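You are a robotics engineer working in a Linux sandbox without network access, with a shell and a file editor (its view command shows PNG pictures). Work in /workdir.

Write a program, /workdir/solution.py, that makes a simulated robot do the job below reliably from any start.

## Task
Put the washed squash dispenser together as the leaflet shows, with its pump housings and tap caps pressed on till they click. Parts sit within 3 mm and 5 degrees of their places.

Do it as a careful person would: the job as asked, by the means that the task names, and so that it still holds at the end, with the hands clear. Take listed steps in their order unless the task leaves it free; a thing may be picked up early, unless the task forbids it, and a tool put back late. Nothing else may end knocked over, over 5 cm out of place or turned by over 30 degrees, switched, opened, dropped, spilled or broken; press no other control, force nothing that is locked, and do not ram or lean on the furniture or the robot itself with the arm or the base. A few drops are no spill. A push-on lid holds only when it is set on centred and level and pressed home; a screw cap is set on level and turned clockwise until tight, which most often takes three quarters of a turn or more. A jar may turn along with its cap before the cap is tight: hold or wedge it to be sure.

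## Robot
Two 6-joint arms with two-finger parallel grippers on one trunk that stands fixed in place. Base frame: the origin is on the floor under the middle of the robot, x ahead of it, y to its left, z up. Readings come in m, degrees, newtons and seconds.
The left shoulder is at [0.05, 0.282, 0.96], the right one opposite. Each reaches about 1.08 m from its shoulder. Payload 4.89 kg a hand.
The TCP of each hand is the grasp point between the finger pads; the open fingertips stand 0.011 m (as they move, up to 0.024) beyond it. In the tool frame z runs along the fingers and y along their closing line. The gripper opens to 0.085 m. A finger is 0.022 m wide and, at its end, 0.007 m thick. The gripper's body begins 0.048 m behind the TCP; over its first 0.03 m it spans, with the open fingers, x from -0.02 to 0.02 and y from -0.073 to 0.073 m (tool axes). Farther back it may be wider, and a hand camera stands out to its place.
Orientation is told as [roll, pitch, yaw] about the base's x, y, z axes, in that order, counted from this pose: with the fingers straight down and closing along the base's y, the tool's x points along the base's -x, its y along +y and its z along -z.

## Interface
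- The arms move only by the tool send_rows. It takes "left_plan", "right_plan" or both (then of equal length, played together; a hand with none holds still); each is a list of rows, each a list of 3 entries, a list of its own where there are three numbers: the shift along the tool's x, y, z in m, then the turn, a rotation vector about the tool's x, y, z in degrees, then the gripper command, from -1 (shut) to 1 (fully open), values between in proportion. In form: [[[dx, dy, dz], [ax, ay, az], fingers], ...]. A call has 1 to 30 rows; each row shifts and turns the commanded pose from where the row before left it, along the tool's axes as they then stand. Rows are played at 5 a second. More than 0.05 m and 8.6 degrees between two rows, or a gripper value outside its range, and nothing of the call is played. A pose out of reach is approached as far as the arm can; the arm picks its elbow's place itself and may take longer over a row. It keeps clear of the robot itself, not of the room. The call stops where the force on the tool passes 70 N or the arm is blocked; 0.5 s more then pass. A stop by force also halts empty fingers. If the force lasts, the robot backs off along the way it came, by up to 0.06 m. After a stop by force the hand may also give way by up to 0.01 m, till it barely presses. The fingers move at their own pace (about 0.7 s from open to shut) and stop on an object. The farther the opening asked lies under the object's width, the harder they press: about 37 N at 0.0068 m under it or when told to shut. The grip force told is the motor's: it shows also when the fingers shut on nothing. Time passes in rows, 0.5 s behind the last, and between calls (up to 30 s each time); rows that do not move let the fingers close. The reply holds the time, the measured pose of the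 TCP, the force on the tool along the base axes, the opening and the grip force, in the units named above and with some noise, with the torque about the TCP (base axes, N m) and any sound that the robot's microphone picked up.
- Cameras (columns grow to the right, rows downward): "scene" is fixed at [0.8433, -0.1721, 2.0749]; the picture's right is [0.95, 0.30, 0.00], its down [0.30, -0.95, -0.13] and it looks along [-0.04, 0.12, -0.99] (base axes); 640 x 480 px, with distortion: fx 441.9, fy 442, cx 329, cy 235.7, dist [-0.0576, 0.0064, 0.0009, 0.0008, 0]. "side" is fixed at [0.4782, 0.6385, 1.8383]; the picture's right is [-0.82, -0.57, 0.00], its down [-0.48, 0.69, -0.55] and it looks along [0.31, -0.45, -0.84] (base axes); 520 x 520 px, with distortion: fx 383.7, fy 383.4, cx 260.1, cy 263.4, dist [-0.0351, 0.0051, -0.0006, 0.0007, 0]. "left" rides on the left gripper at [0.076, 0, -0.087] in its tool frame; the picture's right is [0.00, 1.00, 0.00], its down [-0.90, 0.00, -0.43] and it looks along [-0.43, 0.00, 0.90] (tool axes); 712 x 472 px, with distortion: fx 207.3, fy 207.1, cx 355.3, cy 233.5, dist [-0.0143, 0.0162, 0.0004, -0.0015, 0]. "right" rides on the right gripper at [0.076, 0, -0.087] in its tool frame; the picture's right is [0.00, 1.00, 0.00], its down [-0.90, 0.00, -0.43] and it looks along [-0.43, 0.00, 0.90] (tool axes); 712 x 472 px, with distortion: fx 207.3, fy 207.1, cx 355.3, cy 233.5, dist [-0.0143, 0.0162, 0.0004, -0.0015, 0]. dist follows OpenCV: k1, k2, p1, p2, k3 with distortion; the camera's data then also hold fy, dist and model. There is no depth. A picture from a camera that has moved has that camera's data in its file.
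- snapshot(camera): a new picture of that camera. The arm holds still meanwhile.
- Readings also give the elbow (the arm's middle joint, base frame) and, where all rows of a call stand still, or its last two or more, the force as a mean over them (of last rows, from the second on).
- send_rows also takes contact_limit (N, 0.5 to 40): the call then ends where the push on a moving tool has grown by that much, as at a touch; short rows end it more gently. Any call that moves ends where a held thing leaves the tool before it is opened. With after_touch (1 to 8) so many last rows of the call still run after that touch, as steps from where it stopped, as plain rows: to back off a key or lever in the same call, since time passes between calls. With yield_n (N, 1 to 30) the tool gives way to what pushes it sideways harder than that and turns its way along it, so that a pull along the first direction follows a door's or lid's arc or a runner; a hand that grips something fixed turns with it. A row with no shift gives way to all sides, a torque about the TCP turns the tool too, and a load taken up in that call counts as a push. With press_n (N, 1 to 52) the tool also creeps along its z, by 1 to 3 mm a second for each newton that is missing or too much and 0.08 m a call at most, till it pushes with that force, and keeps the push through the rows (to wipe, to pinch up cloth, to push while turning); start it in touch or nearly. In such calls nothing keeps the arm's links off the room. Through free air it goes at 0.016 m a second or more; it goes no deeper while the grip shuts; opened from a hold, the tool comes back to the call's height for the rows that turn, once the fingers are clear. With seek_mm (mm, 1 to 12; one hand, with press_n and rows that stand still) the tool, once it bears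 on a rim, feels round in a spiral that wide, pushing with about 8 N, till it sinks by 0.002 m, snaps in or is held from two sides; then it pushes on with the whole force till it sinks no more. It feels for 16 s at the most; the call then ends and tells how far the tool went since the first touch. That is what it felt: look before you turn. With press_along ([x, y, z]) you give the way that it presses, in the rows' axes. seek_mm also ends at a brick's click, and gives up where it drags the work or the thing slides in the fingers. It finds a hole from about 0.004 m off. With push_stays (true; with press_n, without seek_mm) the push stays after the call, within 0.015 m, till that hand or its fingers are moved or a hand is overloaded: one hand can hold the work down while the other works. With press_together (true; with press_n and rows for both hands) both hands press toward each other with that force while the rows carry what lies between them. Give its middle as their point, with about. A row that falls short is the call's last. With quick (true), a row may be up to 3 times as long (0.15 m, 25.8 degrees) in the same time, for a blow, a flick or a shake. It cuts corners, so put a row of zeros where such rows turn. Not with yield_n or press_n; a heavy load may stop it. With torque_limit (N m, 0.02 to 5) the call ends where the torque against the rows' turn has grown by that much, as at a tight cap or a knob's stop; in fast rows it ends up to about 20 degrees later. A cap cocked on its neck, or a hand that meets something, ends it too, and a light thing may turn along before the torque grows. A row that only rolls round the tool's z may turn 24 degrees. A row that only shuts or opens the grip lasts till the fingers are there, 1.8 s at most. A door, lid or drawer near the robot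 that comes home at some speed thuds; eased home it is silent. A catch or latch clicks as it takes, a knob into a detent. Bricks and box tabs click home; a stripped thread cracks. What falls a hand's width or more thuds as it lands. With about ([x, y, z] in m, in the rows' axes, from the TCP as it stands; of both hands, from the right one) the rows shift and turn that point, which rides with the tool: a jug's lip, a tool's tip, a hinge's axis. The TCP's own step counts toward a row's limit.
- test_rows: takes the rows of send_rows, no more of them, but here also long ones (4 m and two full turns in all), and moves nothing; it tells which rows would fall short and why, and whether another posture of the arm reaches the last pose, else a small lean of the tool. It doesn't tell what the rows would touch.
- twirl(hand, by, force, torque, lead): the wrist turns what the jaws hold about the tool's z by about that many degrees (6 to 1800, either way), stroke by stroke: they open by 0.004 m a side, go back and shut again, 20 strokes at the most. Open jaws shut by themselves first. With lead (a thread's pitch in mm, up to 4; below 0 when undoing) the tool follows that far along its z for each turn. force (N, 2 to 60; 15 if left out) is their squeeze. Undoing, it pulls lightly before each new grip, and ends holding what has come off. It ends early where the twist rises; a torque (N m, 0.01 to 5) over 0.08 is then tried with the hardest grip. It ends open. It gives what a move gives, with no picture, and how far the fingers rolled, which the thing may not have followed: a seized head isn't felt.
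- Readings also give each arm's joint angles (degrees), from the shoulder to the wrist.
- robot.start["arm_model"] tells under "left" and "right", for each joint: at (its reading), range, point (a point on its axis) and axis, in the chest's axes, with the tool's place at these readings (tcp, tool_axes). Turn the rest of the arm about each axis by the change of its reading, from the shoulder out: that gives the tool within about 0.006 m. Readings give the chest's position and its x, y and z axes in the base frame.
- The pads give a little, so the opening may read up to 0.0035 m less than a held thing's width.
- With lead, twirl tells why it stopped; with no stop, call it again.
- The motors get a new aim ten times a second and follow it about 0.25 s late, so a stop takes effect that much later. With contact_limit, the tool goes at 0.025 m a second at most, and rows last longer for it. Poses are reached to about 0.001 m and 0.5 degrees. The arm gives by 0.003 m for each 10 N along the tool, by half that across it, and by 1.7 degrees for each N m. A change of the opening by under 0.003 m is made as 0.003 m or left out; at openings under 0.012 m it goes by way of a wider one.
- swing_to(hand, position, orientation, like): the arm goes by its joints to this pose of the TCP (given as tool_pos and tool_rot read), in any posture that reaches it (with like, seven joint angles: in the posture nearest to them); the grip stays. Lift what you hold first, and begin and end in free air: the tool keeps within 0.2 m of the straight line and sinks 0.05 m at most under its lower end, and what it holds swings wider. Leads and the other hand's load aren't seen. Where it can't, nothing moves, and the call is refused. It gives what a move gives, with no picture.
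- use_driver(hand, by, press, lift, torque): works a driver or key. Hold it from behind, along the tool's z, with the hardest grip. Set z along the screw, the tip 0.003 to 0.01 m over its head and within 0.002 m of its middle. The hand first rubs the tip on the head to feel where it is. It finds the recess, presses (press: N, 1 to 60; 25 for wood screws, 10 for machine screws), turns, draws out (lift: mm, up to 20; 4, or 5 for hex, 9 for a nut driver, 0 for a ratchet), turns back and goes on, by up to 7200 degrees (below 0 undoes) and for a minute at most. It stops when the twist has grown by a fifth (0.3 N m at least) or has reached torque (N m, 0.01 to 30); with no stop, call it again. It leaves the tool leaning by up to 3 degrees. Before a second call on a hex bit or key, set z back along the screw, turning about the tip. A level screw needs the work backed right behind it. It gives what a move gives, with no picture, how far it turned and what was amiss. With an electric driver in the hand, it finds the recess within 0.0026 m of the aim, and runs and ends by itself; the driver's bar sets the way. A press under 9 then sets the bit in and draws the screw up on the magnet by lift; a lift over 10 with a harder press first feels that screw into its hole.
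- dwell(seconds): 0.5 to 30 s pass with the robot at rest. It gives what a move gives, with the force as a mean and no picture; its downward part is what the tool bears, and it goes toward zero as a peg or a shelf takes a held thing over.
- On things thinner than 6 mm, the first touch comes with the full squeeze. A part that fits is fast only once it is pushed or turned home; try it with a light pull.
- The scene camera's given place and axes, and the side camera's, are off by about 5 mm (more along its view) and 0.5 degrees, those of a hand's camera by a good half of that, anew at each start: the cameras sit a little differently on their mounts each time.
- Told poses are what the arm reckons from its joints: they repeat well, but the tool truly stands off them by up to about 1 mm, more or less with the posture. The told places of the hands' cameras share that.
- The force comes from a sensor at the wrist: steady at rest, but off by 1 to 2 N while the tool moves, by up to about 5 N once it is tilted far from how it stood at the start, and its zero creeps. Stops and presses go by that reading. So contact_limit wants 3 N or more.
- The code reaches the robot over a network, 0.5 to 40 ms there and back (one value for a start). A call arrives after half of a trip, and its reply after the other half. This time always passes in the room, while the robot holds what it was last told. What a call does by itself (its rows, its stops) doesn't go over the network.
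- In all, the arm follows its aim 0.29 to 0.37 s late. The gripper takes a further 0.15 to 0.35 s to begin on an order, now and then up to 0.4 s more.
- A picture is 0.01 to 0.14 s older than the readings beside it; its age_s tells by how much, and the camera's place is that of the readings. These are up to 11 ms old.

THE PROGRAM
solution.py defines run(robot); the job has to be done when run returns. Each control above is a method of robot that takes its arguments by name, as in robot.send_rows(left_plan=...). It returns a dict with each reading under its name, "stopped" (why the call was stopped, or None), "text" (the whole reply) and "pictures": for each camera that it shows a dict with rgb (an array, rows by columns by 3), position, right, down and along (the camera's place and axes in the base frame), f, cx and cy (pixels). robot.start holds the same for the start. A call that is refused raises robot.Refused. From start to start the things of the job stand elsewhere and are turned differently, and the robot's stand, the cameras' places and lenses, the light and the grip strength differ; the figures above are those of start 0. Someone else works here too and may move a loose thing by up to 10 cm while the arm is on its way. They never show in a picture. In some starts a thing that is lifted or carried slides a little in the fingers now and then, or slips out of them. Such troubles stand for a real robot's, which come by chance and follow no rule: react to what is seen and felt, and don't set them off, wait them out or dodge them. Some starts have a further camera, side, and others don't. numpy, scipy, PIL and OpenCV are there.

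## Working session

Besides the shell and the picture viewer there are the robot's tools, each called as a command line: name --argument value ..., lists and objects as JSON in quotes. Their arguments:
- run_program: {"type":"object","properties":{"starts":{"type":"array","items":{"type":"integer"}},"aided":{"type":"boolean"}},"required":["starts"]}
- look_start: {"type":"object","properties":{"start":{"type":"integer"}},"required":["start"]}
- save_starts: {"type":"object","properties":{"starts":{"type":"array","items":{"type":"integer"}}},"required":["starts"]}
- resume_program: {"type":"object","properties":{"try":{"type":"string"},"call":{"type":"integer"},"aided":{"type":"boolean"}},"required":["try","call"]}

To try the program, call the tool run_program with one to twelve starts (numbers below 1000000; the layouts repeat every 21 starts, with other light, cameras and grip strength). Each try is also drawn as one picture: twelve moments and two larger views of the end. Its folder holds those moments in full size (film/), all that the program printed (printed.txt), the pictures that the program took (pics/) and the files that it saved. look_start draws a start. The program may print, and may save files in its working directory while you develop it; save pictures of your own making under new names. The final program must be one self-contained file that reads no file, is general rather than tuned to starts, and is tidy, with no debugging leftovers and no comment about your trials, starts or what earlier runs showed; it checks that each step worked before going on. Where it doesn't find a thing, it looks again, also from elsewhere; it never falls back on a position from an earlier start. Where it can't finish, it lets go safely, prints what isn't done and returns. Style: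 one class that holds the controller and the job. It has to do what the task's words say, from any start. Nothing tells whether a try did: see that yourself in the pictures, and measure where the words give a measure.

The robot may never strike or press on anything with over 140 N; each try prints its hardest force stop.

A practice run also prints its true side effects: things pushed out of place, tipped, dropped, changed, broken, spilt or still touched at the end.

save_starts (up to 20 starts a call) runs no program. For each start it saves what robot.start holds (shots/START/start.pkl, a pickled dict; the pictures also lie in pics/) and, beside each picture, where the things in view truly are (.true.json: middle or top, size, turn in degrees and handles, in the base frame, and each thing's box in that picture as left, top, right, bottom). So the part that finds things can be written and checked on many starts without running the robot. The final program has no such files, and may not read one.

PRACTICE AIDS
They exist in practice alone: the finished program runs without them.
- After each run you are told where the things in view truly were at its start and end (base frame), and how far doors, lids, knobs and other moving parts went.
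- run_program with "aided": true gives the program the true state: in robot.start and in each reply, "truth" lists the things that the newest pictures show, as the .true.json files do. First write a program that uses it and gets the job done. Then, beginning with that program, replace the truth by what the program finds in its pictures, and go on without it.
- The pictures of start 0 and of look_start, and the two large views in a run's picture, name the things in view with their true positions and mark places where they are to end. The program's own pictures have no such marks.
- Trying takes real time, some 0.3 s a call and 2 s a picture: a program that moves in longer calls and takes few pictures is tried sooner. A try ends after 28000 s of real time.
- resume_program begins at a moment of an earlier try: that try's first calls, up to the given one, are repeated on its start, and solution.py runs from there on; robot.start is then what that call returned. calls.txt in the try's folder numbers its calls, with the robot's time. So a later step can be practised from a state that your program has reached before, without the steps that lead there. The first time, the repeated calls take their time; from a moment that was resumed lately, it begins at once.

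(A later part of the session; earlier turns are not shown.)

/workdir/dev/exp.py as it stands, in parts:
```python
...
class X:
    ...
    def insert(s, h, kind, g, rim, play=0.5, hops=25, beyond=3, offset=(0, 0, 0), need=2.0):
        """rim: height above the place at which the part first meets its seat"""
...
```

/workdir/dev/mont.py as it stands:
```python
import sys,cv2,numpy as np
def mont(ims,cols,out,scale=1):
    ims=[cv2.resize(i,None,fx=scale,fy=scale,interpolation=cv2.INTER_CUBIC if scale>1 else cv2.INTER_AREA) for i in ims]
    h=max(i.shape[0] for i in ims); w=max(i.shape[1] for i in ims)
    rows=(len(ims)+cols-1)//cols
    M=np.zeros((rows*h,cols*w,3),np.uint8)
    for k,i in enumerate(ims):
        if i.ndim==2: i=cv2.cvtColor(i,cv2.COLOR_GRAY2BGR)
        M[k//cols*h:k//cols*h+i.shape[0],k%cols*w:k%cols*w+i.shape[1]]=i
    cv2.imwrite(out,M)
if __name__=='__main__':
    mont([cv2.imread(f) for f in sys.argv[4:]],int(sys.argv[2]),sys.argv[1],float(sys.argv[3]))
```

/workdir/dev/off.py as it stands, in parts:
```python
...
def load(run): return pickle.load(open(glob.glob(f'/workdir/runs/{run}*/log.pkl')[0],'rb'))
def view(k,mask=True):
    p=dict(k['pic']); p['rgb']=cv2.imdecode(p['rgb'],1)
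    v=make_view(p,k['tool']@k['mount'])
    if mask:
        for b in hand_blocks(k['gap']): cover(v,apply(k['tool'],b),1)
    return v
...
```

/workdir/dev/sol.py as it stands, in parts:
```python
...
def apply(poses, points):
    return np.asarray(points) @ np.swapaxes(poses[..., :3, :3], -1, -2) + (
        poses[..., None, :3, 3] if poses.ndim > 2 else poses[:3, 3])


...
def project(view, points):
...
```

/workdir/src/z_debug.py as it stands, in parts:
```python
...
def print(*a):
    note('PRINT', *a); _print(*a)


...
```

```bash
cd /workdir && for s in 3 4 14; do echo "--- $s"; grep -v "find \|fit camera\|fit approach\|^   look [0-9]* $" runs/018_start$s/notes.txt | awk '/^== .*impeller/{p=1} /^== .*housing/{p=0} p' | awk '/lower/{n++; if(n>3) next} !/lower/{n=0} {print}' | cut -c1-140 | grep -v "measure_load" | head -48; done
```

```text
--- 3
== #193 t=370 impeller right cost 2.3 lean 40 w36 from [ 746.6 -295.9  768.4] roll 111 to [899.1 -72.6 936.9] roll 108  0.2s
== #196 t=381 impeller right cost 1.8 lean 40 w36 from [ 746.7 -294.2  768.4] roll 111 to [899.1 -72.6 936.9] roll 108  0.2s
   grip 34.6 43.0N
   look 39 truth-est [-0.  1. -0.] tilt 0 yaw 0
   look 40 truth-est [ 0.  0. -0.] tilt 0 yaw 0
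   look 41 truth-est [ 0. -0. -0.] tilt 0 yaw 0
   fit line_up 0.93/289 d [-0.6 0.3 -0.4] [-0. -0. 0.1]
   lower #209 touch [ 0.  -0.4 13. ] F [0.8 0.7 1.3]
   lower #213 touch [ 0.4  0.6 13.1] F [0.8 0.4 0.4]
   lower #216 touch [-0.3  0.1 12.8] F [-1.8  1.6  0.8]
   look 42 truth-est [ 0.  0. -1.] tilt 0 yaw 0
   look 43 truth-est [-0. -0. -1.] tilt 0 yaw 0
   fit line_up 0.91/282 d [ 0.1 0.1 -0.3] [-0. -0. -0.1]
   lower #260 touch [-0.2  0.1 13.2] F [ 0.  -0.3  1.7]
   lower #263 touch [ 0.3 -0.3 13. ] F [ 0.7 -0.4  1.2]
   lower #267 touch [ 0.2  0.3 12.9] F [ 0.8 -0.1  1.3]
PRINT trying again: the impeller doesn't go in
   lower #308 touch [ 0.9  0.3 12.6] F [ 0.7 -0.4  1.1]
== #328 t=579 impeller left cost 2.2 lean 40 w36 from [ 671.  -141.1  767.2] roll 157 to [891.4 -65.1 936.2] roll 149  0.2s
== #330 t=594 impeller left cost 2.0 lean 40 w36 from [ 675.5 -138.7  767.3] roll 158 to [891.4 -65.1 936.2] roll 149  0.2s
   grip 34.6 43.0N
   look 53 truth-est [-2.  0.  4.] tilt 4 yaw 0
   look 54 truth-est [-2. -1.  4.] tilt 4 yaw 0
   look 55 truth-est [-2. -1.  4.] tilt 3 yaw 0
   fit line_up 0.93/306 d [0.8 0.9 0.9] [0. 0. 0.1]
   lower #344 touch [ 0.4  0.1 11.4] F [-1.3  1.   0.7]
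   lower #348 touch [ 0.  -0.1 12. ] F [-0.5  1.5 -0.9]
   lower #352 touch [-0.4  0.3 12. ] F [ 0.5 -0.2  0.4]
   look 56 truth-est [-4. -0.  4.] tilt 4 yaw 0
   look 57 truth-est [-3. -1.  3.] tilt 4 yaw 0
   fit line_up 0.92/301 d [0.1 0. 0.1] [ 0. 0. -0.]
   lower #397 touch [0.7 0.  6.3] F [ 0.1 -0.3 -0.2]
   press False 8 steps [ 0.7 -0.3  3.6] F [ 0.1  0.5 16.2]
PRINT trying again: the impeller doesn't go in
   lower #409 touch [0.5 1.6 4.2] F [ 0.1 -0.5  1. ]
== #429 t=750 impeller right cost 1.9 lean 40 w36 from [671.9 -74.7 768.7] roll 147 to [895.4 -69.3 937.2] roll 145  0.2s
== #431 t=764 impeller right cost 1.7 lean 40 w36 from [673.2 -74.1 768.8] roll 147 to [895.4 -69.3 937.2] roll 145  0.2s
   grip 36.1 42.3N
   look 67 truth-est [-2. -1.  7.] tilt 5 yaw 0
   look 68 truth-est [-2. -0.  7.] tilt 5 yaw 0
   look 69 truth-est [-1. -1.  7.] tilt 5 yaw 0
   fit line_up 0.95/301 d [-0.4 -1.3 -1.4] [-0. -0. -0.]
   lower #444 touch [-0.2  0.7  3.4] F [-0.6 -0.4 -1.2]
   press True 7 steps [-0.   0.5  1.6] F [-0.4  0.5 15.7]
   fit check 0.50/22 d [0.8 1. 0.9] [-0.1 0. -0. ]
   placed impeller truth-est [-2. -0.  9.] tilt 6 yaw 0
== #456 t=800 impeller right cost 2.9 lean 40 w36 from [ 821.8 -267.1  767.7] roll -113 to [891.8  63.6 935.8] roll -149  0.1s
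== #459 t=810 impeller right cost 2.4 lean 40 w36 from [ 822.3 -267.1  767.7] roll -113 to [891.8  63.6 935.8] roll -149  0.1s
--- 4
== #168 t=319 impeller right cost 2.5 lean 40 w36 from [ 730.9 -275.9  767.5] roll 150 to [895.4 -70.7 936.7] roll 145  0.1s
== #171 t=330 impeller right cost 2.0 lean 40 w36 from [ 730.6 -275.4  767.5] roll 150 to [895.4 -70.7 936.7] roll 145  0.1s
   grip 34.7 36.9N
   look 39 truth-est [-0.  1. -0.] tilt 0 yaw 0
   look 40 truth-est [-1. -0.  1.] tilt 0 yaw 0
   look 41 truth-est [-1.  1.  0.] tilt 0 yaw 0
   fit line_up 0.96/301 d [-0.4 -0.1 -0.8] [-0. 0. 0.1]
   lower #187 touch [ 0.  -0.1  0.1] F [ 0.4 -0.4  0.2]
   fit check 0.95/42 d [ 0.1 -0.3 0. ] [0.1 0. 0. ]
   placed impeller truth-est [-1.  0.  1.] tilt 0 yaw 0
== #192 t=361 impeller right cost 3.9 lean 40 w36 from [ 726.1 -334.2  767.6] roll -104 to [892.   63.4 935.9] roll -149  0.1s
== #195 t=371 impeller right cost 3.5 lean 40 w36 from [ 725.6 -334.5  767.5] roll -104 to [892.   63.4 935.9] roll -149  0.1s
   grip 36.0 36.5N
   look 44 truth-est [0. 2. 1.] tilt 0 yaw 0
   look 45 truth-est [-1.  1.  1.] tilt 0 yaw 0
   look 46 truth-est [-1.  1.  0.] tilt 0 yaw 0
   fit line_up 0.90/295 d [ 0.3 -0.1 0.6] [-0. 0. -0.1]
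   lower #211 touch [-0.6  0.3 11.4] F [0.2 0.6 0.7]
   lower #214 touch [ 0.   0.3 11.4] F [1.9 1.3 0.6]
   lower #218 touch [-0.1 -0.5 11.4] F [0.6 0.3 1.1]
   look 47 truth-est [-1.  1.  1.] tilt 0 yaw 0
   look 48 truth-est [-1.  1.  1.] tilt 0 yaw 0
   fit line_up 0.86/284 d [-0.1 0.1 0.2] [-0. -0. -0.1]
   lower #264 touch [ 0.  -0.  11.1] F [-0.4  0.4  0.7]
   lower #267 touch [-0.2  0.5 11.1] F [-0.2  0.2  1. ]
   lower #271 touch [-0.4 -0.5 11.1] F [ 0.3 -0.4  1. ]
PRINT trying again: the impeller doesn't go in
   lower #311 touch [-0.3  0.3 10.6] F [0.  0.6 0.5]
== #331 t=571 impeller right cost 2.6 lean 40 w36 from [814.5 209.4 767.8] roll -149 to [892.4  63.5 936.7] roll -149  0.1s
PRINT trying again: the impeller isn't where it was
== #353 t=631 impeller right cost 2.7 lean 40 w36 from [817.1 207.1 768. ] roll -150 to [892.4  63.5 936.7] roll -149  0.1s
== #356 t=653 impeller right cost 1.9 lean 40 w36 from [815.2 209.  768.1] roll -149 to [892.4  63.5 936.7] roll -149  0.1s
   grip 35.6 36.5N
   look 67 truth-est [-4.  1. 11.] tilt 0 yaw 0
   look 68 truth-est [-4.  2. 11.] tilt 0 yaw 0
   look 69 truth-est [-4.  1. 11.] tilt 0 yaw 0
   fit line_up 0.87/286 d [ 0.1 -0.1 -0.2] [-0. 0. 0.]
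   lower #372 touch [ 0.4 -0.5 13.4] F [ 0.8 -0.1 -0.2]
   lower #376 touch [ 0.9 -0.2  6.3] F [ 0.6 -0.8 -0.2]
   press True 3 steps [ 1.2 -0.4  0.6] F [ 1.  -0.6  0.7]
   fit check 0.39/17 d [1.3 1.1 0.5] [-0.1 0. -0. ]
   placed impeller truth-est [-1.  1. 10.] tilt 4 yaw 0
--- 14
== #185 t=352 impeller right cost 2.5 lean 40 w36 from [ 328.2 -559.9  767.3] roll -55 to [ 704.4 -569.1  936.6] roll -51  0.1s
== #187 t=357 impeller right cost 2.3 lean 40 w36 from [ 327.4 -559.5  767.3] roll -55 to [ 704.4 -569.1  936.6] roll -51  0.1s
   grip 34.3 36.9N
   look 39 truth-est [1. 1. 1.] tilt 0 yaw 0
   look 40 truth-est [ 1. -0.  1.] tilt 0 yaw 0
   look 41 truth-est [ 1.  0. -0.] tilt 0 yaw 0
   fit line_up 0.99/161 d [-0.3 -0.3 0.1] [ 0. -0. -0.]
   lower #203 touch [ 0.2 -0.  10.5] F [-0.6  0.1  1.2]
   lower #207 touch [-0.4  0.5 10.4] F [0.1 0.4 1.2]
   lower #210 touch [-0.3 -0.2 10.2] F [-0.2 -0.2  0.9]
   look 42 truth-est [ 1.  0. -0.] tilt 0 yaw 0
   look 43 truth-est [0. 0. 1.] tilt 0 yaw 0
   fit line_up 0.94/154 d [ 0.1 -0.2 -0.4] [0. 0. 0.]
   lower #257 touch [-0.4  0.2 10.2] F [0.1 0.1 0.8]
   lower #260 touch [ 0.6 -0.4 10.1] F [-0.1  0.3  1.4]
   lower #263 touch [ 0.3  0.3 10.1] F [ 0.2 -0.1  1.4]
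PRINT trying again: the impeller doesn't go in
   lower #304 touch [ 1.   0.4 10.2] F [0.3 0.3 0.7]
== #321 t=558 impeller right cost 2.1 lean 40 w36 from [ 778.2 -170.3  767.3] roll -145 to [ 780.7 -480.3  936.3] roll -150  0.1s
== #323 t=570 impeller right cost 1.9 lean 40 w36 from [ 780.  -173.1  767.4] roll -146 to [ 780.7 -480.3  936.3] roll -150  0.1s
   grip 35.1 37.0N
   look 52 truth-est [-2.  0. 11.] tilt 1 yaw 0
   look 53 truth-est [-2.  1. 10.] tilt 0 yaw 0
   look 54 truth-est [-2.  1. 10.] tilt 1 yaw 0
   fit line_up 0.97/320 d [0.3 1. 0.3] [-0. -0. -0.]
   lower #336 touch [ 0.2 -0.  13.6] F [0.  0.2 1.7]
   lower #340 touch [-0.4 -0.8 13.9] F [ 0.4 -0.2  1.2]
   lower #344 touch [-0.3  0.7 13.8] F [ 0.9 -0.3  0.9]
   look 55 truth-est [-2.  2. 11.] tilt 1 yaw 0
   look 56 truth-est [-2.  2. 11.] tilt 1 yaw 0
   fit line_up 0.98/324 d [-0.1 0. 0.1] [-0. 0. 0.1]
   lower #386 touch [-0.1 -0.2 13.4] F [-0.4  0.5  1.3]
   lower #390 touch [ 0.3  0.8 13.3] F [0.3 0.  1.5]
   lower #393 touch [ 0.7 -0.  13.4] F [-0.1  0.2  1.6]
PRINT trying again: the impeller doesn't go in
   lower #429 touch [ 0.9  0.4 -0.4] F [0.  0.  0.6]
== #448 t=748 impeller right cost 1.9 lean 40 w36 from [ 531.4 -417.   767.8] roll -133 to [ 694.9 -567.1  936.7] roll -137  0.1s
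== #450 t=761 impeller right cost 1.7 lean 40 w36 from [ 534.  -417.6  768. ] roll -133 to [ 694.9 -567.1  936.7] roll -137  0.1s
   grip 34.3 36.6N
   look 66 truth-est [-1.  2.  8.] tilt 2 yaw 0
   look 67 truth-est [-1.  2.  8.] tilt 2 yaw 0
   look 68 truth-est [-1.  2.  8.] tilt 3 yaw 0
   fit line_up 0.99/314 d [ 0.3 -0.4 0. ] [ 0. -0. -0.1]
   lower #466 touch [ 0.4 -0.6  0.3] F [ 0.7 -0.7  1.3]
   fit check 0.59/26 d [ 1.2 -0.1 1.1] [0. 0. 0.]
   placed impeller truth-est [-0.  0.  9.] tilt 3 yaw 0
== #471 t=792 impeller right cost 3.3 lean 40 w36 from [ 363.8 -751.   767.6] roll -38 to [ 792.7 -479.3  936.7] roll -52  0.1s
== #473 t=798 impeller right cost 2.9 lean 40 w36 from [ 362.4 -750.3  767.6] roll -38 to [ 792.7 -479.3  936.7] roll -52  0.1s
```

```bash
cd /workdir && for s in 2 3 4 5 14; do echo "--- $s"; grep -v "find \|fit camera\|fit approach\|^   look [0-9]* $" runs/018_start$s/notes.txt | awk '/^== .*seal/{p=1} /^== .*bush/{p=0} p' | cut -c1-140 | grep "lower\|placed\|PRINT\|press\|grip\|TEXT\|check" ; done
```

```text
--- 2
   grip 5.6 35.0N
   lower #84 touch [ 0.1 -0.5 -1. ] F [0.6 0.3 0.9]
   lower #93 touch [-0.3 -0.  19.2] F [ 1.2 -0.2  1.1]
   lower #99 free [ 0.5 -0.   2.4] F [-1.5  0.2 13.1]
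   lower #105 free [ 0.4 -0.   2.4] F [-0.7  0.7 13.2]
   fit check 0.42/40 d [ 0.7 -0.7 3.2] [ 0. -0.2 -0. ]
   placed bowl seal truth-est [-1. -0.  1.] tilt 3 yaw 0
   TEXT #110 ['stopped in row 6 (left hand): the held thing left the tool; the commanded pose is now the measured one']
PRINT trying again: the arm was stopped: stopped in row 6 (left hand): the held thing left the tool; the commanded pose is now the measured 
   grip 5.6 34.9N
   lower #156 touch [0.5 2.3 0.4] F [ 0.4 -3.1 -3.4]
   lower #165 touch [ 1.7  4.1 23.1] F [ 0.2 -6.3 -7.5]
   TEXT #166 ['stopped in row 3 (left hand): the held thing left the tool; the commanded pose is now the measured one']
PRINT trying again: the arm was stopped: stopped in row 3 (left hand): the held thing left the tool; the commanded pose is now the measured 
PRINT trying again: no bowl seal is to be seen
PRINT trying again: no bowl seal is to be seen
PRINT trying again: no bowl seal is to be seen
PRINT stopped: the bowl seal couldn't be fitted; not done: bowl seal, pump bush, pump bush, impeller, impeller, pump housing, pump housing, 
--- 3
   grip 5.7 41.4N
   lower #84 touch [-0.2 -0.4  0.3] F [ 0.7 -0.3  1.5]
   lower #91 touch [ 0.7  1.  19.4] F [0.6 0.5 1.4]
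   lower #97 touch [ 0.4 -0.1 18.6] F [ 0.1 -0.1  1.8]
   lower #103 free [-0.  -0.5  6.1] F [-2.2  0.6 18.5]
   fit check 0.40/49 d [0.9 0.1 3.1] [0.1 0.1 0. ]
   placed bowl seal truth-est [-0. -1.  5.] tilt 2 yaw 0
   grip 6.5 41.8N
   lower #122 touch [-0.1 -0.1  0.3] F [ 0.  -0.3  0.7]
   lower #131 touch [ 0.1  0.3 20.8] F [0.9 0.4 2. ]
   lower #137 free [0.1 0.  4.9] F [-0.8  0.9 14.8]
   lower #143 free [-0.   0.1  4.8] F [-2.4  0.3 15.3]
   fit check 0.40/48 d [0.9 0.5 3.1] [0.1 0.1 0. ]
   placed bowl seal truth-est [-0. -0.  5.] tilt 1 yaw 0
--- 4
   grip 5.6 34.7N
   lower #81 free [ 0.1 -0.3 -1. ] F [0.2 0.2 2.4]
   lower #88 touch [ 0.  -0.3 19.5] F [ 0.9  0.3 -0.2]
   lower #91 free [0.6 0.2 2.4] F [-0.3  0.3 11.1]
   lower #94 free [ 0.9  0.  -1. ] F [-0.6  0.1 18.5]
   fit check 0.60/73 d [ 0.8 -0.2 1.1] [ 0.1 -0.1 -0. ]
   placed bowl seal truth-est [ 0. -1. -1.] tilt 0 yaw 0
   grip 5.6 34.7N
   lower #113 touch [ 0.2 -0.1  0.8] F [0.9 0.4 0.9]
   lower #120 free [ 0.4  0.1 -0.2] F [-0.7  1.3  8.1]
   fit check 0.55/66 d [ 0.3 -0.1 1.3] [0.1 0. 0. ]
   placed bowl seal truth-est [-1. -0.  0.] tilt 0 yaw 0
--- 5
   grip 5.8 38.4N
   lower #92 touch [-0.1 -0.3  2.9] F [-0.5 -0.4 -0.1]
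   lower #97 touch [0.3 0.1 3.1] F [ 0.9 -1.3  1. ]
   lower #101 touch [-0.4  0.4  3.5] F [-0.7 -0.5  0. ]
   lower #106 touch [0.  0.5 3.7] F [ 0.4 -1.3  1.2]
   lower #110 touch [-0.6 -0.6  2.7] F [0.  0.4 0.4]
   lower #119 free [ 0.6 -0.7 -0.2] F [-1.5 -0.4  9.6]
   fit check 0.63/76 d [0.6 0. 1.5] [-0. 0.1 -0. ]
   placed bowl seal truth-est [-1.  1.  0.] tilt 0 yaw 0
   grip 5.8 38.9N
   lower #140 touch [-0.6  0.3  0.6] F [-0.2 -0.8  1.2]
   lower #149 touch [-0.8  0.1 19.5] F [ 0.  -0.8  0. ]
   lower #154 touch [ 0.5  0.2 18.1] F [ 1.1  0.3 -0.2]
   lower #157 free [-0.2 -0.1  4.1] F [-1.7  0.6 13.5]
   fit check 0.49/59 d [ 1.1 -0. 2.5] [0. 0.3 0. ]
   placed bowl seal truth-est [-1.  1.  2.] tilt 5 yaw 0
--- 14
   grip 5.9 35.6N
   lower #79 touch [-0.1  0.1  0.5] F [ 0.4 -0.5  1. ]
   lower #88 touch [-0.1 -0.1 20.2] F [0.6 0.3 1.1]
   lower #94 free [-0.  -0.1  1.6] F [-1.8  0.3 14.9]
   lower #100 free [0.5 0.2 1.5] F [-0.3  0.5 11.6]
   fit check 0.60/73 d [0.2 1.3 2.1] [-0.3 0.2 -0. ]
   placed bowl seal truth-est [-1. -0.  0.] tilt 4 yaw 0
   grip 5.9 35.4N
   lower #123 touch [ 0.3  0.4 -0.3] F [ 0.1  0.1 -0.3]
   lower #133 touch [-0.2 -0.3 18. ] F [0.1 0.1 0.5]
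   lower #139 free [ 0.4 -0.3  1. ] F [-0.8  0.5 13.2]
   fit check 0.59/71 d [-0.3 1.4 2.5] [-0.1 -0.2 0. ]
   placed bowl seal truth-est [-0.  0.  1.] tilt 2 yaw 0
```

```bash
cd /workdir/dev && cat > /tmp/t6.py <<'E'
import sys; sys.path.insert(0,'/workdir/dev')
from off import *
ims=[]
for r in ['017','018_start1/','018_start3','018_start4','018_start5','018_start14']:
    log=pickle.load(open(glob.glob(f'/workdir/runs/{r.rstrip("/")}'+('' if r.endswith('/') else '*')+'/log.pkl')[0],'rb'))
    n=0
    for i,k in enumerate(log):
        if k['load'] and k['load'][0]=='impeller' and 'line_up' in k['tag'] and 'line_up' not in log[i-1]['tag']:
            T=[t for kk in (k,log[i+1]) for t in kk['truth'] if t['name'] in('impeller','pump bush') and t['centre'][2]>0.88 and np.hypot(*(t['centre'][:2]-k['tool'][:2,3]))<0.11]
            seen={}
            for t in T: seen[t['name']+str(round(t['centre'][2],2))]=(t['yaw'],t['tilt'],t['centre'])
            print(r,i,seen)
            n+=1
E
python3 /tmp/t6.py | cut -c1-220; python3 - <<'E'
import sys; sys.path.insert(0,'/workdir/dev')
from off import *
ims=[]
for r,ii in (('018_start4',(39,44,67)),('018_start14',(39,52)),('017',(39,))):
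    log=load(r)
    for i in ii:
        k=log[i]; v=view(k); c=project(v,(k['tool']@k['load'][1])[:3,3]).astype(int)
        ims.append(cv2.resize((255*(v.rgb[c[1]-40:c[1]+40,c[0]-40:c[0]+40,::-1]/255.)**0.5).astype(np.uint8),None,fx=4,fy=4,interpolation=cv2.INTER_CUBIC))
for r,ii in (('018_start4',(29,34)),('018_start14',(29,34)),('017',(29,34))):
    log=load(r)
    for i in ii:
        k=log[i]; v=view(k)
        if not k['load']: continue
        c=project(v,apply(k['tool']@k['load'][1],[0,0,.014])).astype(int)
        ims.append(cv2.resize((255*(v.rgb[c[1]-20:c[1]+20,c[0]-20:c[0]+20,::-1]/255.)**0.7).astype(np.uint8),None,fx=8,fy=8,interpolation=cv2.INTER_CUBIC))
mont(ims,6,'/tmp/m.png',0.8)
E
```

```text
017 40 {'impeller0.95': (-95.0, 0, [0.918, -0.02, 0.946]), 'pump bush0.91': (-19.0, 0, [0.95, -0.064, 0.912])}
017 45 {'pump bush0.91': (-54.0, 0, [0.95, 0.063, 0.912]), 'impeller0.91': (-95.0, 0, [0.95, -0.063, 0.911]), 'impeller0.95': (-135.0, 0, [0.943, 0.008, 0.947]), 'impeller0.94': (-136.0, 0, [0.899, 0.047, 0.945])}
018_start1/ 49 {'pump bush0.91': (61.0, 0, [0.9, -0.063, 0.912]), 'impeller0.94': (-134.0, 0, [0.931, -0.108, 0.945]), 'impeller0.95': (-133.0, 0, [0.87, -0.11, 0.946])}
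018_start1/ 63 {'pump bush0.95': (75.0, 2, [0.87, -0.112, 0.947]), 'impeller0.96': (-120.0, 3, [0.87, -0.112, 0.957])}
018_start1/ 86 {'pump bush0.95': (76.0, 32, [0.87, -0.111, 0.949]), 'impeller0.96': (-124.0, 44, [0.87, -0.105, 0.956])}
018_start3 40 {'pump bush0.91': (46.0, 0, [0.9, -0.063, 0.912]), 'impeller0.94': (-135.0, 0, [0.923, -0.113, 0.945]), 'impeller0.95': (-134.0, 0, [0.863, -0.104, 0.946])}
018_start3 54 {'pump bush0.94': (47.0, 4, [0.848, -0.042, 0.941]), 'impeller0.95': (-133.0, 3, [0.848, -0.043, 0.951])}
018_start3 68 {'pump bush0.95': (36.0, 1, [0.849, -0.079, 0.947]), 'impeller0.95': (-144.0, 5, [0.893, -0.117, 0.955]), 'impeller0.96': (-144.0, 5, [0.848, -0.079, 0.956])}
018_start3 73 {'pump bush0.91': (-44.0, 0, [0.9, 0.063, 0.912]), 'impeller0.94': (-127.0, 0, [0.85, 0.042, 0.944]), 'impeller0.95': (-127.0, 0, [0.861, 0.1, 0.946])}
018_start4 40 {'pump bush0.91': (52.0, 0, [0.9, -0.064, 0.912]), 'impeller0.95': (-63.0, 0, [0.848, -0.078, 0.946])}
018_start4 45 {'pump bush0.91': (105.0, 0, [0.9, 0.062, 0.912]), 'impeller0.95': (-29.0, 0, [0.85, 0.041, 0.947]), 'impeller0.94': (-29.0, 0, [0.861, 0.1, 0.945])}
018_start4 68 {'pump bush0.95': (104.0, 0, [0.859, 0.1, 0.947]), 'impeller0.96': (-30.0, 0, [0.858, 0.1, 0.958])}
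018_start5 40 {'pump bush0.91': (-51.0, 0, [0.9, -0.113, 0.912]), 'impeller0.94': (-75.0, 0, [0.895, -0.059, 0.945])}
018_start5 45 {'pump bush0.91': (-159.0, 0, [0.9, 0.012, 0.912]), 'impeller0.94': (-150.0, 0, [0.848, 0.0, 0.944]), 'impeller0.95': (-150.0, 0, [0.869, 0.056, 0.946])}
018_start14 40 {'pump bush0.91': (41.0, 0, [0.787, -0.486, 0.912]), 'impeller0.95': (7.0, 0, [0.752, -0.564, 0.947])}
018_start14 53 {'pump bush0.95': (-174.0, 0, [0.774, -0.432, 0.947]), 'impeller0.95': (18.0, 0, [0.732, -0.475, 0.955]), 'pump bush0.91': (41.0, 0, [0.787, -0.486, 0.912]), 'impeller0.96': (18.0, 1, [0.774, -0.432, 0.956
018_start14 67 {'pump bush0.95': (176.0, 0, [0.706, -0.519, 0.946]), 'impeller0.96': (8.0, 2, [0.652, -0.544, 0.956]), 'impeller0.95': (9.0, 3, [0.706, -0.519, 0.955])}
018_start14 72 {'pump bush0.91': (41.0, 0, [0.787, -0.486, 0.912]), 'impeller0.95': (107.0, 0, [0.838, -0.467, 0.947])}
```

View /tmp/m.png

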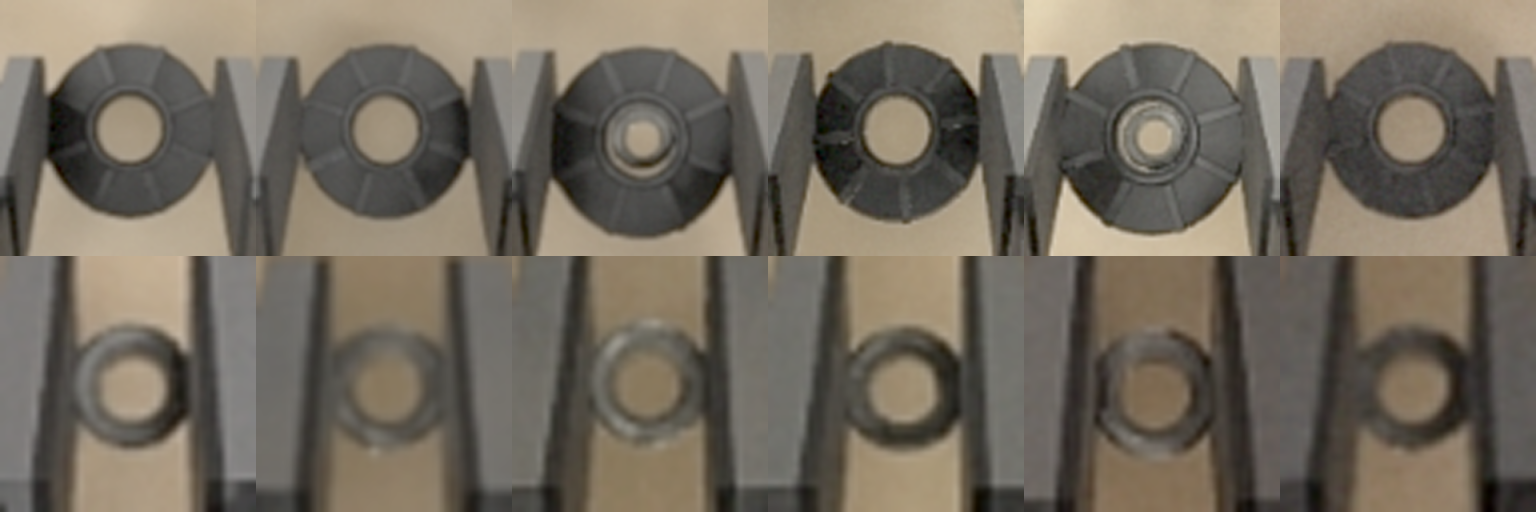

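```bash
cd /workdir && grep -v "fit camera" runs/018_start2/notes.txt | awk '/^== .*seal/{p=1} p' | grep -v "find [^b]" | cut -c1-170 | sed -n 10,50p; echo; grep -v "find \|fit camera\|^   look [0-9]* $" runs/018_start3/notes.txt | grep -B9 -A3 "slipped" | cut -c1-170; grep -A7 "^== .*lid" runs/018_start3/notes.txt | head -12 | cut -c1-170;  grep -A22 "^== .*lid" runs/018_start5/notes.txt | cut -c1-170 | tail -32
```

```text
   look 21 truth-est [-1.  0.  1.] tilt 1 yaw 0
   fit measure_load 1.00/51 d [-0.2 0.1 0.1] [0. 0.1 0. ]
   fit line_up 0.99/305 d [0.3 0.9 0.2] [-0. 0. 0.2]
   lower #84 touch [ 0.1 -0.5 -1. ] F [0.6 0.3 0.9]
   lower #93 touch [-0.3 -0.  19.2] F [ 1.2 -0.2  1.1]
   lower #99 free [ 0.5 -0.   2.4] F [-1.5  0.2 13.1]
   lower #105 free [ 0.4 -0.   2.4] F [-0.7  0.7 13.2]
   look 22 
   fit check 0.42/40 d [ 0.7 -0.7 3.2] [ 0. -0.2 -0. ]
   placed bowl seal truth-est [-1. -0.  1.] tilt 3 yaw 0
== #109 t=226 bowl seal left cost 5.7 lean 40 w6 from [726.  541.8 769.1] roll 151 to [900.5  10.2 935.2] roll 143  0.1s
   TEXT #110 ['stopped in row 6 (left hand): the held thing left the tool; the commanded pose is now the measured one']
PRINT trying again: the arm was stopped: stopped in row 6 (left hand): the held thing left the tool; the commanded pose is now the measured one
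   find bowl lid 0.85@910,-330,69 0.84@857,549,2
   find bowl seal 0.88@713,566,0
== #130 t=274 bowl seal left cost 5.9 lean 40 w6 from [730.4 544.7 770.6] roll 140 to [900.5  10.2 935.2] roll 143  0.1s
   look 31 
   fit approach 1.00/99 d [ 0.3 1.4 -0.3] [-0. 0. 0.]
== #133 t=295 bowl seal left cost 5.3 lean 40 w6 from [729.4 545.6 770.4] roll 140 to [900.5  10.2 935.2] roll 143  0.1s
   grip 5.6 34.9N
   look 32 truth-est [-1. -3.  0.] tilt 0 yaw 0
   fit measure_load 1.00/52 d [-2.5 -0.1 -0.2] [-0. -0.2 0. ]
   look 33 truth-est [-1. -1.  1.] tilt 0 yaw 0
   fit measure_load 0.98/51 d [-0.2 0.1 0. ] [-0.1 0.2 -0. ]
   look 34 truth-est [-1.  0.  0.] tilt 1 yaw 0
   fit measure_load 1.00/52 d [-0.2 0. 0. ] [-0. 0.2 -0. ]
   fit line_up 0.26/80 d [ 0.7 0.6 -0.2] [-0. 0. 4.4]
   look 35 truth-est [-0.  0.  0.] tilt 2 yaw 0
   fit measure_load 0.96/50 d [0. 0.5 0.1] [-0. 0.2 -0. ]
   look 36 truth-est [-1. -1.  0.] tilt 2 yaw 0
   fit measure_load 0.92/48 d [-0.1 0.1 0.1] [-0. 0.1 -0. ]
   fit line_up 0.25/76 d [0.5 0.7 0.2] [-0. -0. 4.4]
   lower #156 touch [0.5 2.3 0.4] F [ 0.4 -3.1 -3.4]
   lower #165 touch [ 1.7  4.1 23.1] F [ 0.2 -6.3 -7.5]
   TEXT #166 ['stopped in row 3 (left hand): the held thing left the tool; the commanded pose is now the measured one']
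PRINT trying again: the arm was stopped: stopped in row 3 (left hand): the held thing left the tool; the commanded pose is now the measured one
   find bowl lid 0.97@910,-331,69 0.85@857,549,2
PRINT trying again: no bowl seal is to be seen
   find bowl lid 0.91@909,-331,69 0.84@857,549,2
PRINT trying again: no bowl seal is to be seen
   find bowl lid 0.90@910,-330,69 0.80@857,549,2

   fit check 0.89/39 d [-0.1 -0.1 0.1] [0. 0. 0.]
   placed impeller truth-est [-1.  1. -0.] tilt 1 yaw 0
== #478 t=841 pump housing right cost 1.0 lean 40 w52 from [ 746.8 -208.3  770.6] roll -142 to [893.6 -61.5 935.2] roll -146  0.2s
   fit approach 0.98/93 d [ 0.3 0.5 -0.1] [0. 0. 0.]
== #480 t=845 pump housing right cost 0.9 lean 40 w52 from [ 747.3 -208.   770.4] roll -142 to [893.6 -61.5 935.2] roll -146  0.2s
   grip 52.1 42.7N
   look 77 truth-est [-22. 419. -49.] tilt 0 yaw 0
   fit measure_load 0.94/62 d [ 0.5 0. -0.4] [-0.1 0.1 -0. ]
   TEXT #486 ['stopped in row 4 (right hand): the held thing left the tool; the commanded pose is now the measured one']
PRINT trying again: the pump housing slipped out of the fingers
== #505 t=892 pump housing left cost 1.1 lean 40 w52 from [725.4 212.5 770.1] roll -145 to [895.6  67.5 935.2] roll -145  0.1s
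   fit approach 1.00/95 d [ 0. -0.2 0.2] [ 0. -0. -0.]
== #507 t=904 pump housing left cost 0.9 lean 40 w52 from [725.2 212.3 770.3] roll -145 to [895.6  67.5 935.2] roll -145  0.2s
--
   fit check 0.98/51 d [ 0. -0.1 -0. ] [-0.2 -0.1 0. ]
   placed spray tube truth-est [ 0.  1. -0.] tilt 0 yaw 0
== #947 t=1600 dispenser bowl left cost 1.6 lean 40 w3 from [868.4 236.8 877.9] roll -92 to [ 811.    70.4 1018.5] roll -96  0.0s
   fit approach 0.79/157 d [ 0.4 -1. 0.9] [0. 0. 0.1]
== #950 t=1612 dispenser bowl left cost 1.1 lean 40 w3 from [869.  235.7 878.8] roll -92 to [ 811.    70.4 1018.5] roll -96  0.0s
   grip 2.7 38.4N
   look 135 truth-est [-2.  1.  1.] tilt 1 yaw -0
   fit measure_load 0.80/129 d [-1.5 0.1 0.9] [-0.4 0.7 -0. ]
   TEXT #956 ['heard: thud', 'stopped in row 9 (left hand): the held thing left the tool; the commanded pose is now the measured one']
PRINT trying again: the dispenser bowl slipped out of the fingers
== #975 t=1660 dispenser bowl left cost 1.6 lean 40 w3 from [815.  225.4 880. ] roll -89 to [ 811.    70.4 1018.5] roll -96  0.0s
   fit approach 0.96/187 d [-0.7 -1. 0.3] [-0. 0. -0.1]
== #978 t=1676 dispenser bowl left cost 1.1 lean 40 w3 from [814.4 224.5 880.3] roll -89 to [ 811.    70.4 1018.5] roll -96  0.0s
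== #1135 t=1965 bowl lid right cost 2.8 lean 40 w12 from [ 819.6 -487.3  780. ] roll -92 to [ 870.8   61.1 1046.9] roll -159  0.0s
   look 176 
   fit approach 1.00/68 d [0.1 0.1 0.4] [ 0. -0. -0.]
== #1137 t=1970 bowl lid right cost 2.5 lean 40 w12 from [ 819.7 -487.4  780.5] roll -92 to [ 870.8   61.1 1046.9] roll -159  0.0s
   grip 14.1 43.0N
PRINT trying again: the fingers missed the bowl lid
   find bowl lid 0.91@819,-497,88 0.73@984,422,115
   find rack 0.82@641,-390,170
== #1159 t=2015 bowl lid right cost 3.0 lean 40 w12 from [ 819.7 -487.3  780.7] roll -92 to [ 870.8   61.1 1046.9] roll -159  0.0s
   look 185 
   fit approach 1.00/68 d [-0.3 -0.2 -0. ] [-0. 0. -0.]
== #1162 t=2026 bowl lid right cost 2.5 lean 40 w12 from [ 819.5 -487.   780.6] roll -92 to [ 870.8   61.1 1046.9] roll -159  0.0s
== #508 t=864 bowl lid right cost 1.7 lean 40 w60 from [ 914.6 -493.3  776.7] roll 67 to [ 879.7 -119.  1043.5] roll 91  0.0s
   look 98 
   fit approach 1.00/75 d [-1. 0.1 0.2] [0. 0. 0.]
== #511 t=875 bowl lid right cost 1.2 lean 40 w60 from [ 913.6 -493.1  776.9] roll 67 to [ 879.7 -119.  1043.5] roll 91  0.1s
   grip 60.2 40.9N
   look 99 truth-est [-0. -1. -0.] tilt 0 yaw 0
   fit measure_load 1.00/48 d [-0.2 -0. -0.4] [-0.1 0.1 -0.1]
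   look 100 truth-est [ 1. -0.  0.] tilt 0 yaw 0
   fit measure_load 1.00/48 d [-0.1 0. -0. ] [ 0. 0. -0.]
   look 101 truth-est [ 1. -1.  0.] tilt 0 yaw -0
   fit measure_load 0.72/34 d [-0.1 -0. 0. ] [-0. -0.1 -0. ]
   fit line_up 0.83/63 d [ 0.3 0. -0.8] [ 0. 0. -0.7]
   lower #524 touch [-0.8 -0.2  0.9] F [-0.8 -0.5  2.7]
   look 102 
   fit check 1.00/72 d [-0.6 -0.7 0.7] [0.4 0.6 0.1]
   placed bowl lid truth-est [-1. -1.  1.] tilt 0 yaw -0
== #529 t=902 bowl lid left cost 2.8 lean 40 w60 from [922.9 388.9 776.6] roll 130 to [ 879.9   19.1 1043.4] roll -100  0.0s
   look 103 
   fit approach 1.00/75 d [-1.4 0.3 -0.4] [-0. 0. -0.]
== #532 t=912 bowl lid left cost 2.3 lean 40 w60 from [922.  389.9 776.2] roll 130 to [ 879.9   19.1 1043.4] roll -100  0.0s
   grip 60.2 40.9N
   look 104 truth-est [-1.  0.  0.] tilt 0 yaw -0
   fit measure_load 1.00/49 d [-0.2 0.1 -0.2] [ 0. 0. -0.1]
   look 105 truth-est [0. 0. 0.] tilt 0 yaw -0
   fit measure_load 0.88/43 d [0.3 0.1 0. ] [ 0. -0. 0.1]
   look 106 truth-est [0. 1. 1.] tilt 0 yaw 0
   fit measure_load 0.65/32 d [-0.1 0. -0.2] [-0.1 -0.1 0. ]
   fit line_up 0.98/61 d [-0.3 -1.5 -0.6] [ 0. -0. -0.7]
   lower #547 touch [-0.   0.1  0.1] F [-0.3  0.2  1.7]
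   look 107 
   fit check 0.99/71 d [0.2 0.2 0.3] [ 0.1 -0.1 -0.5]
   placed bowl lid truth-est [0. 1. 1.] tilt 0 yaw -0
```

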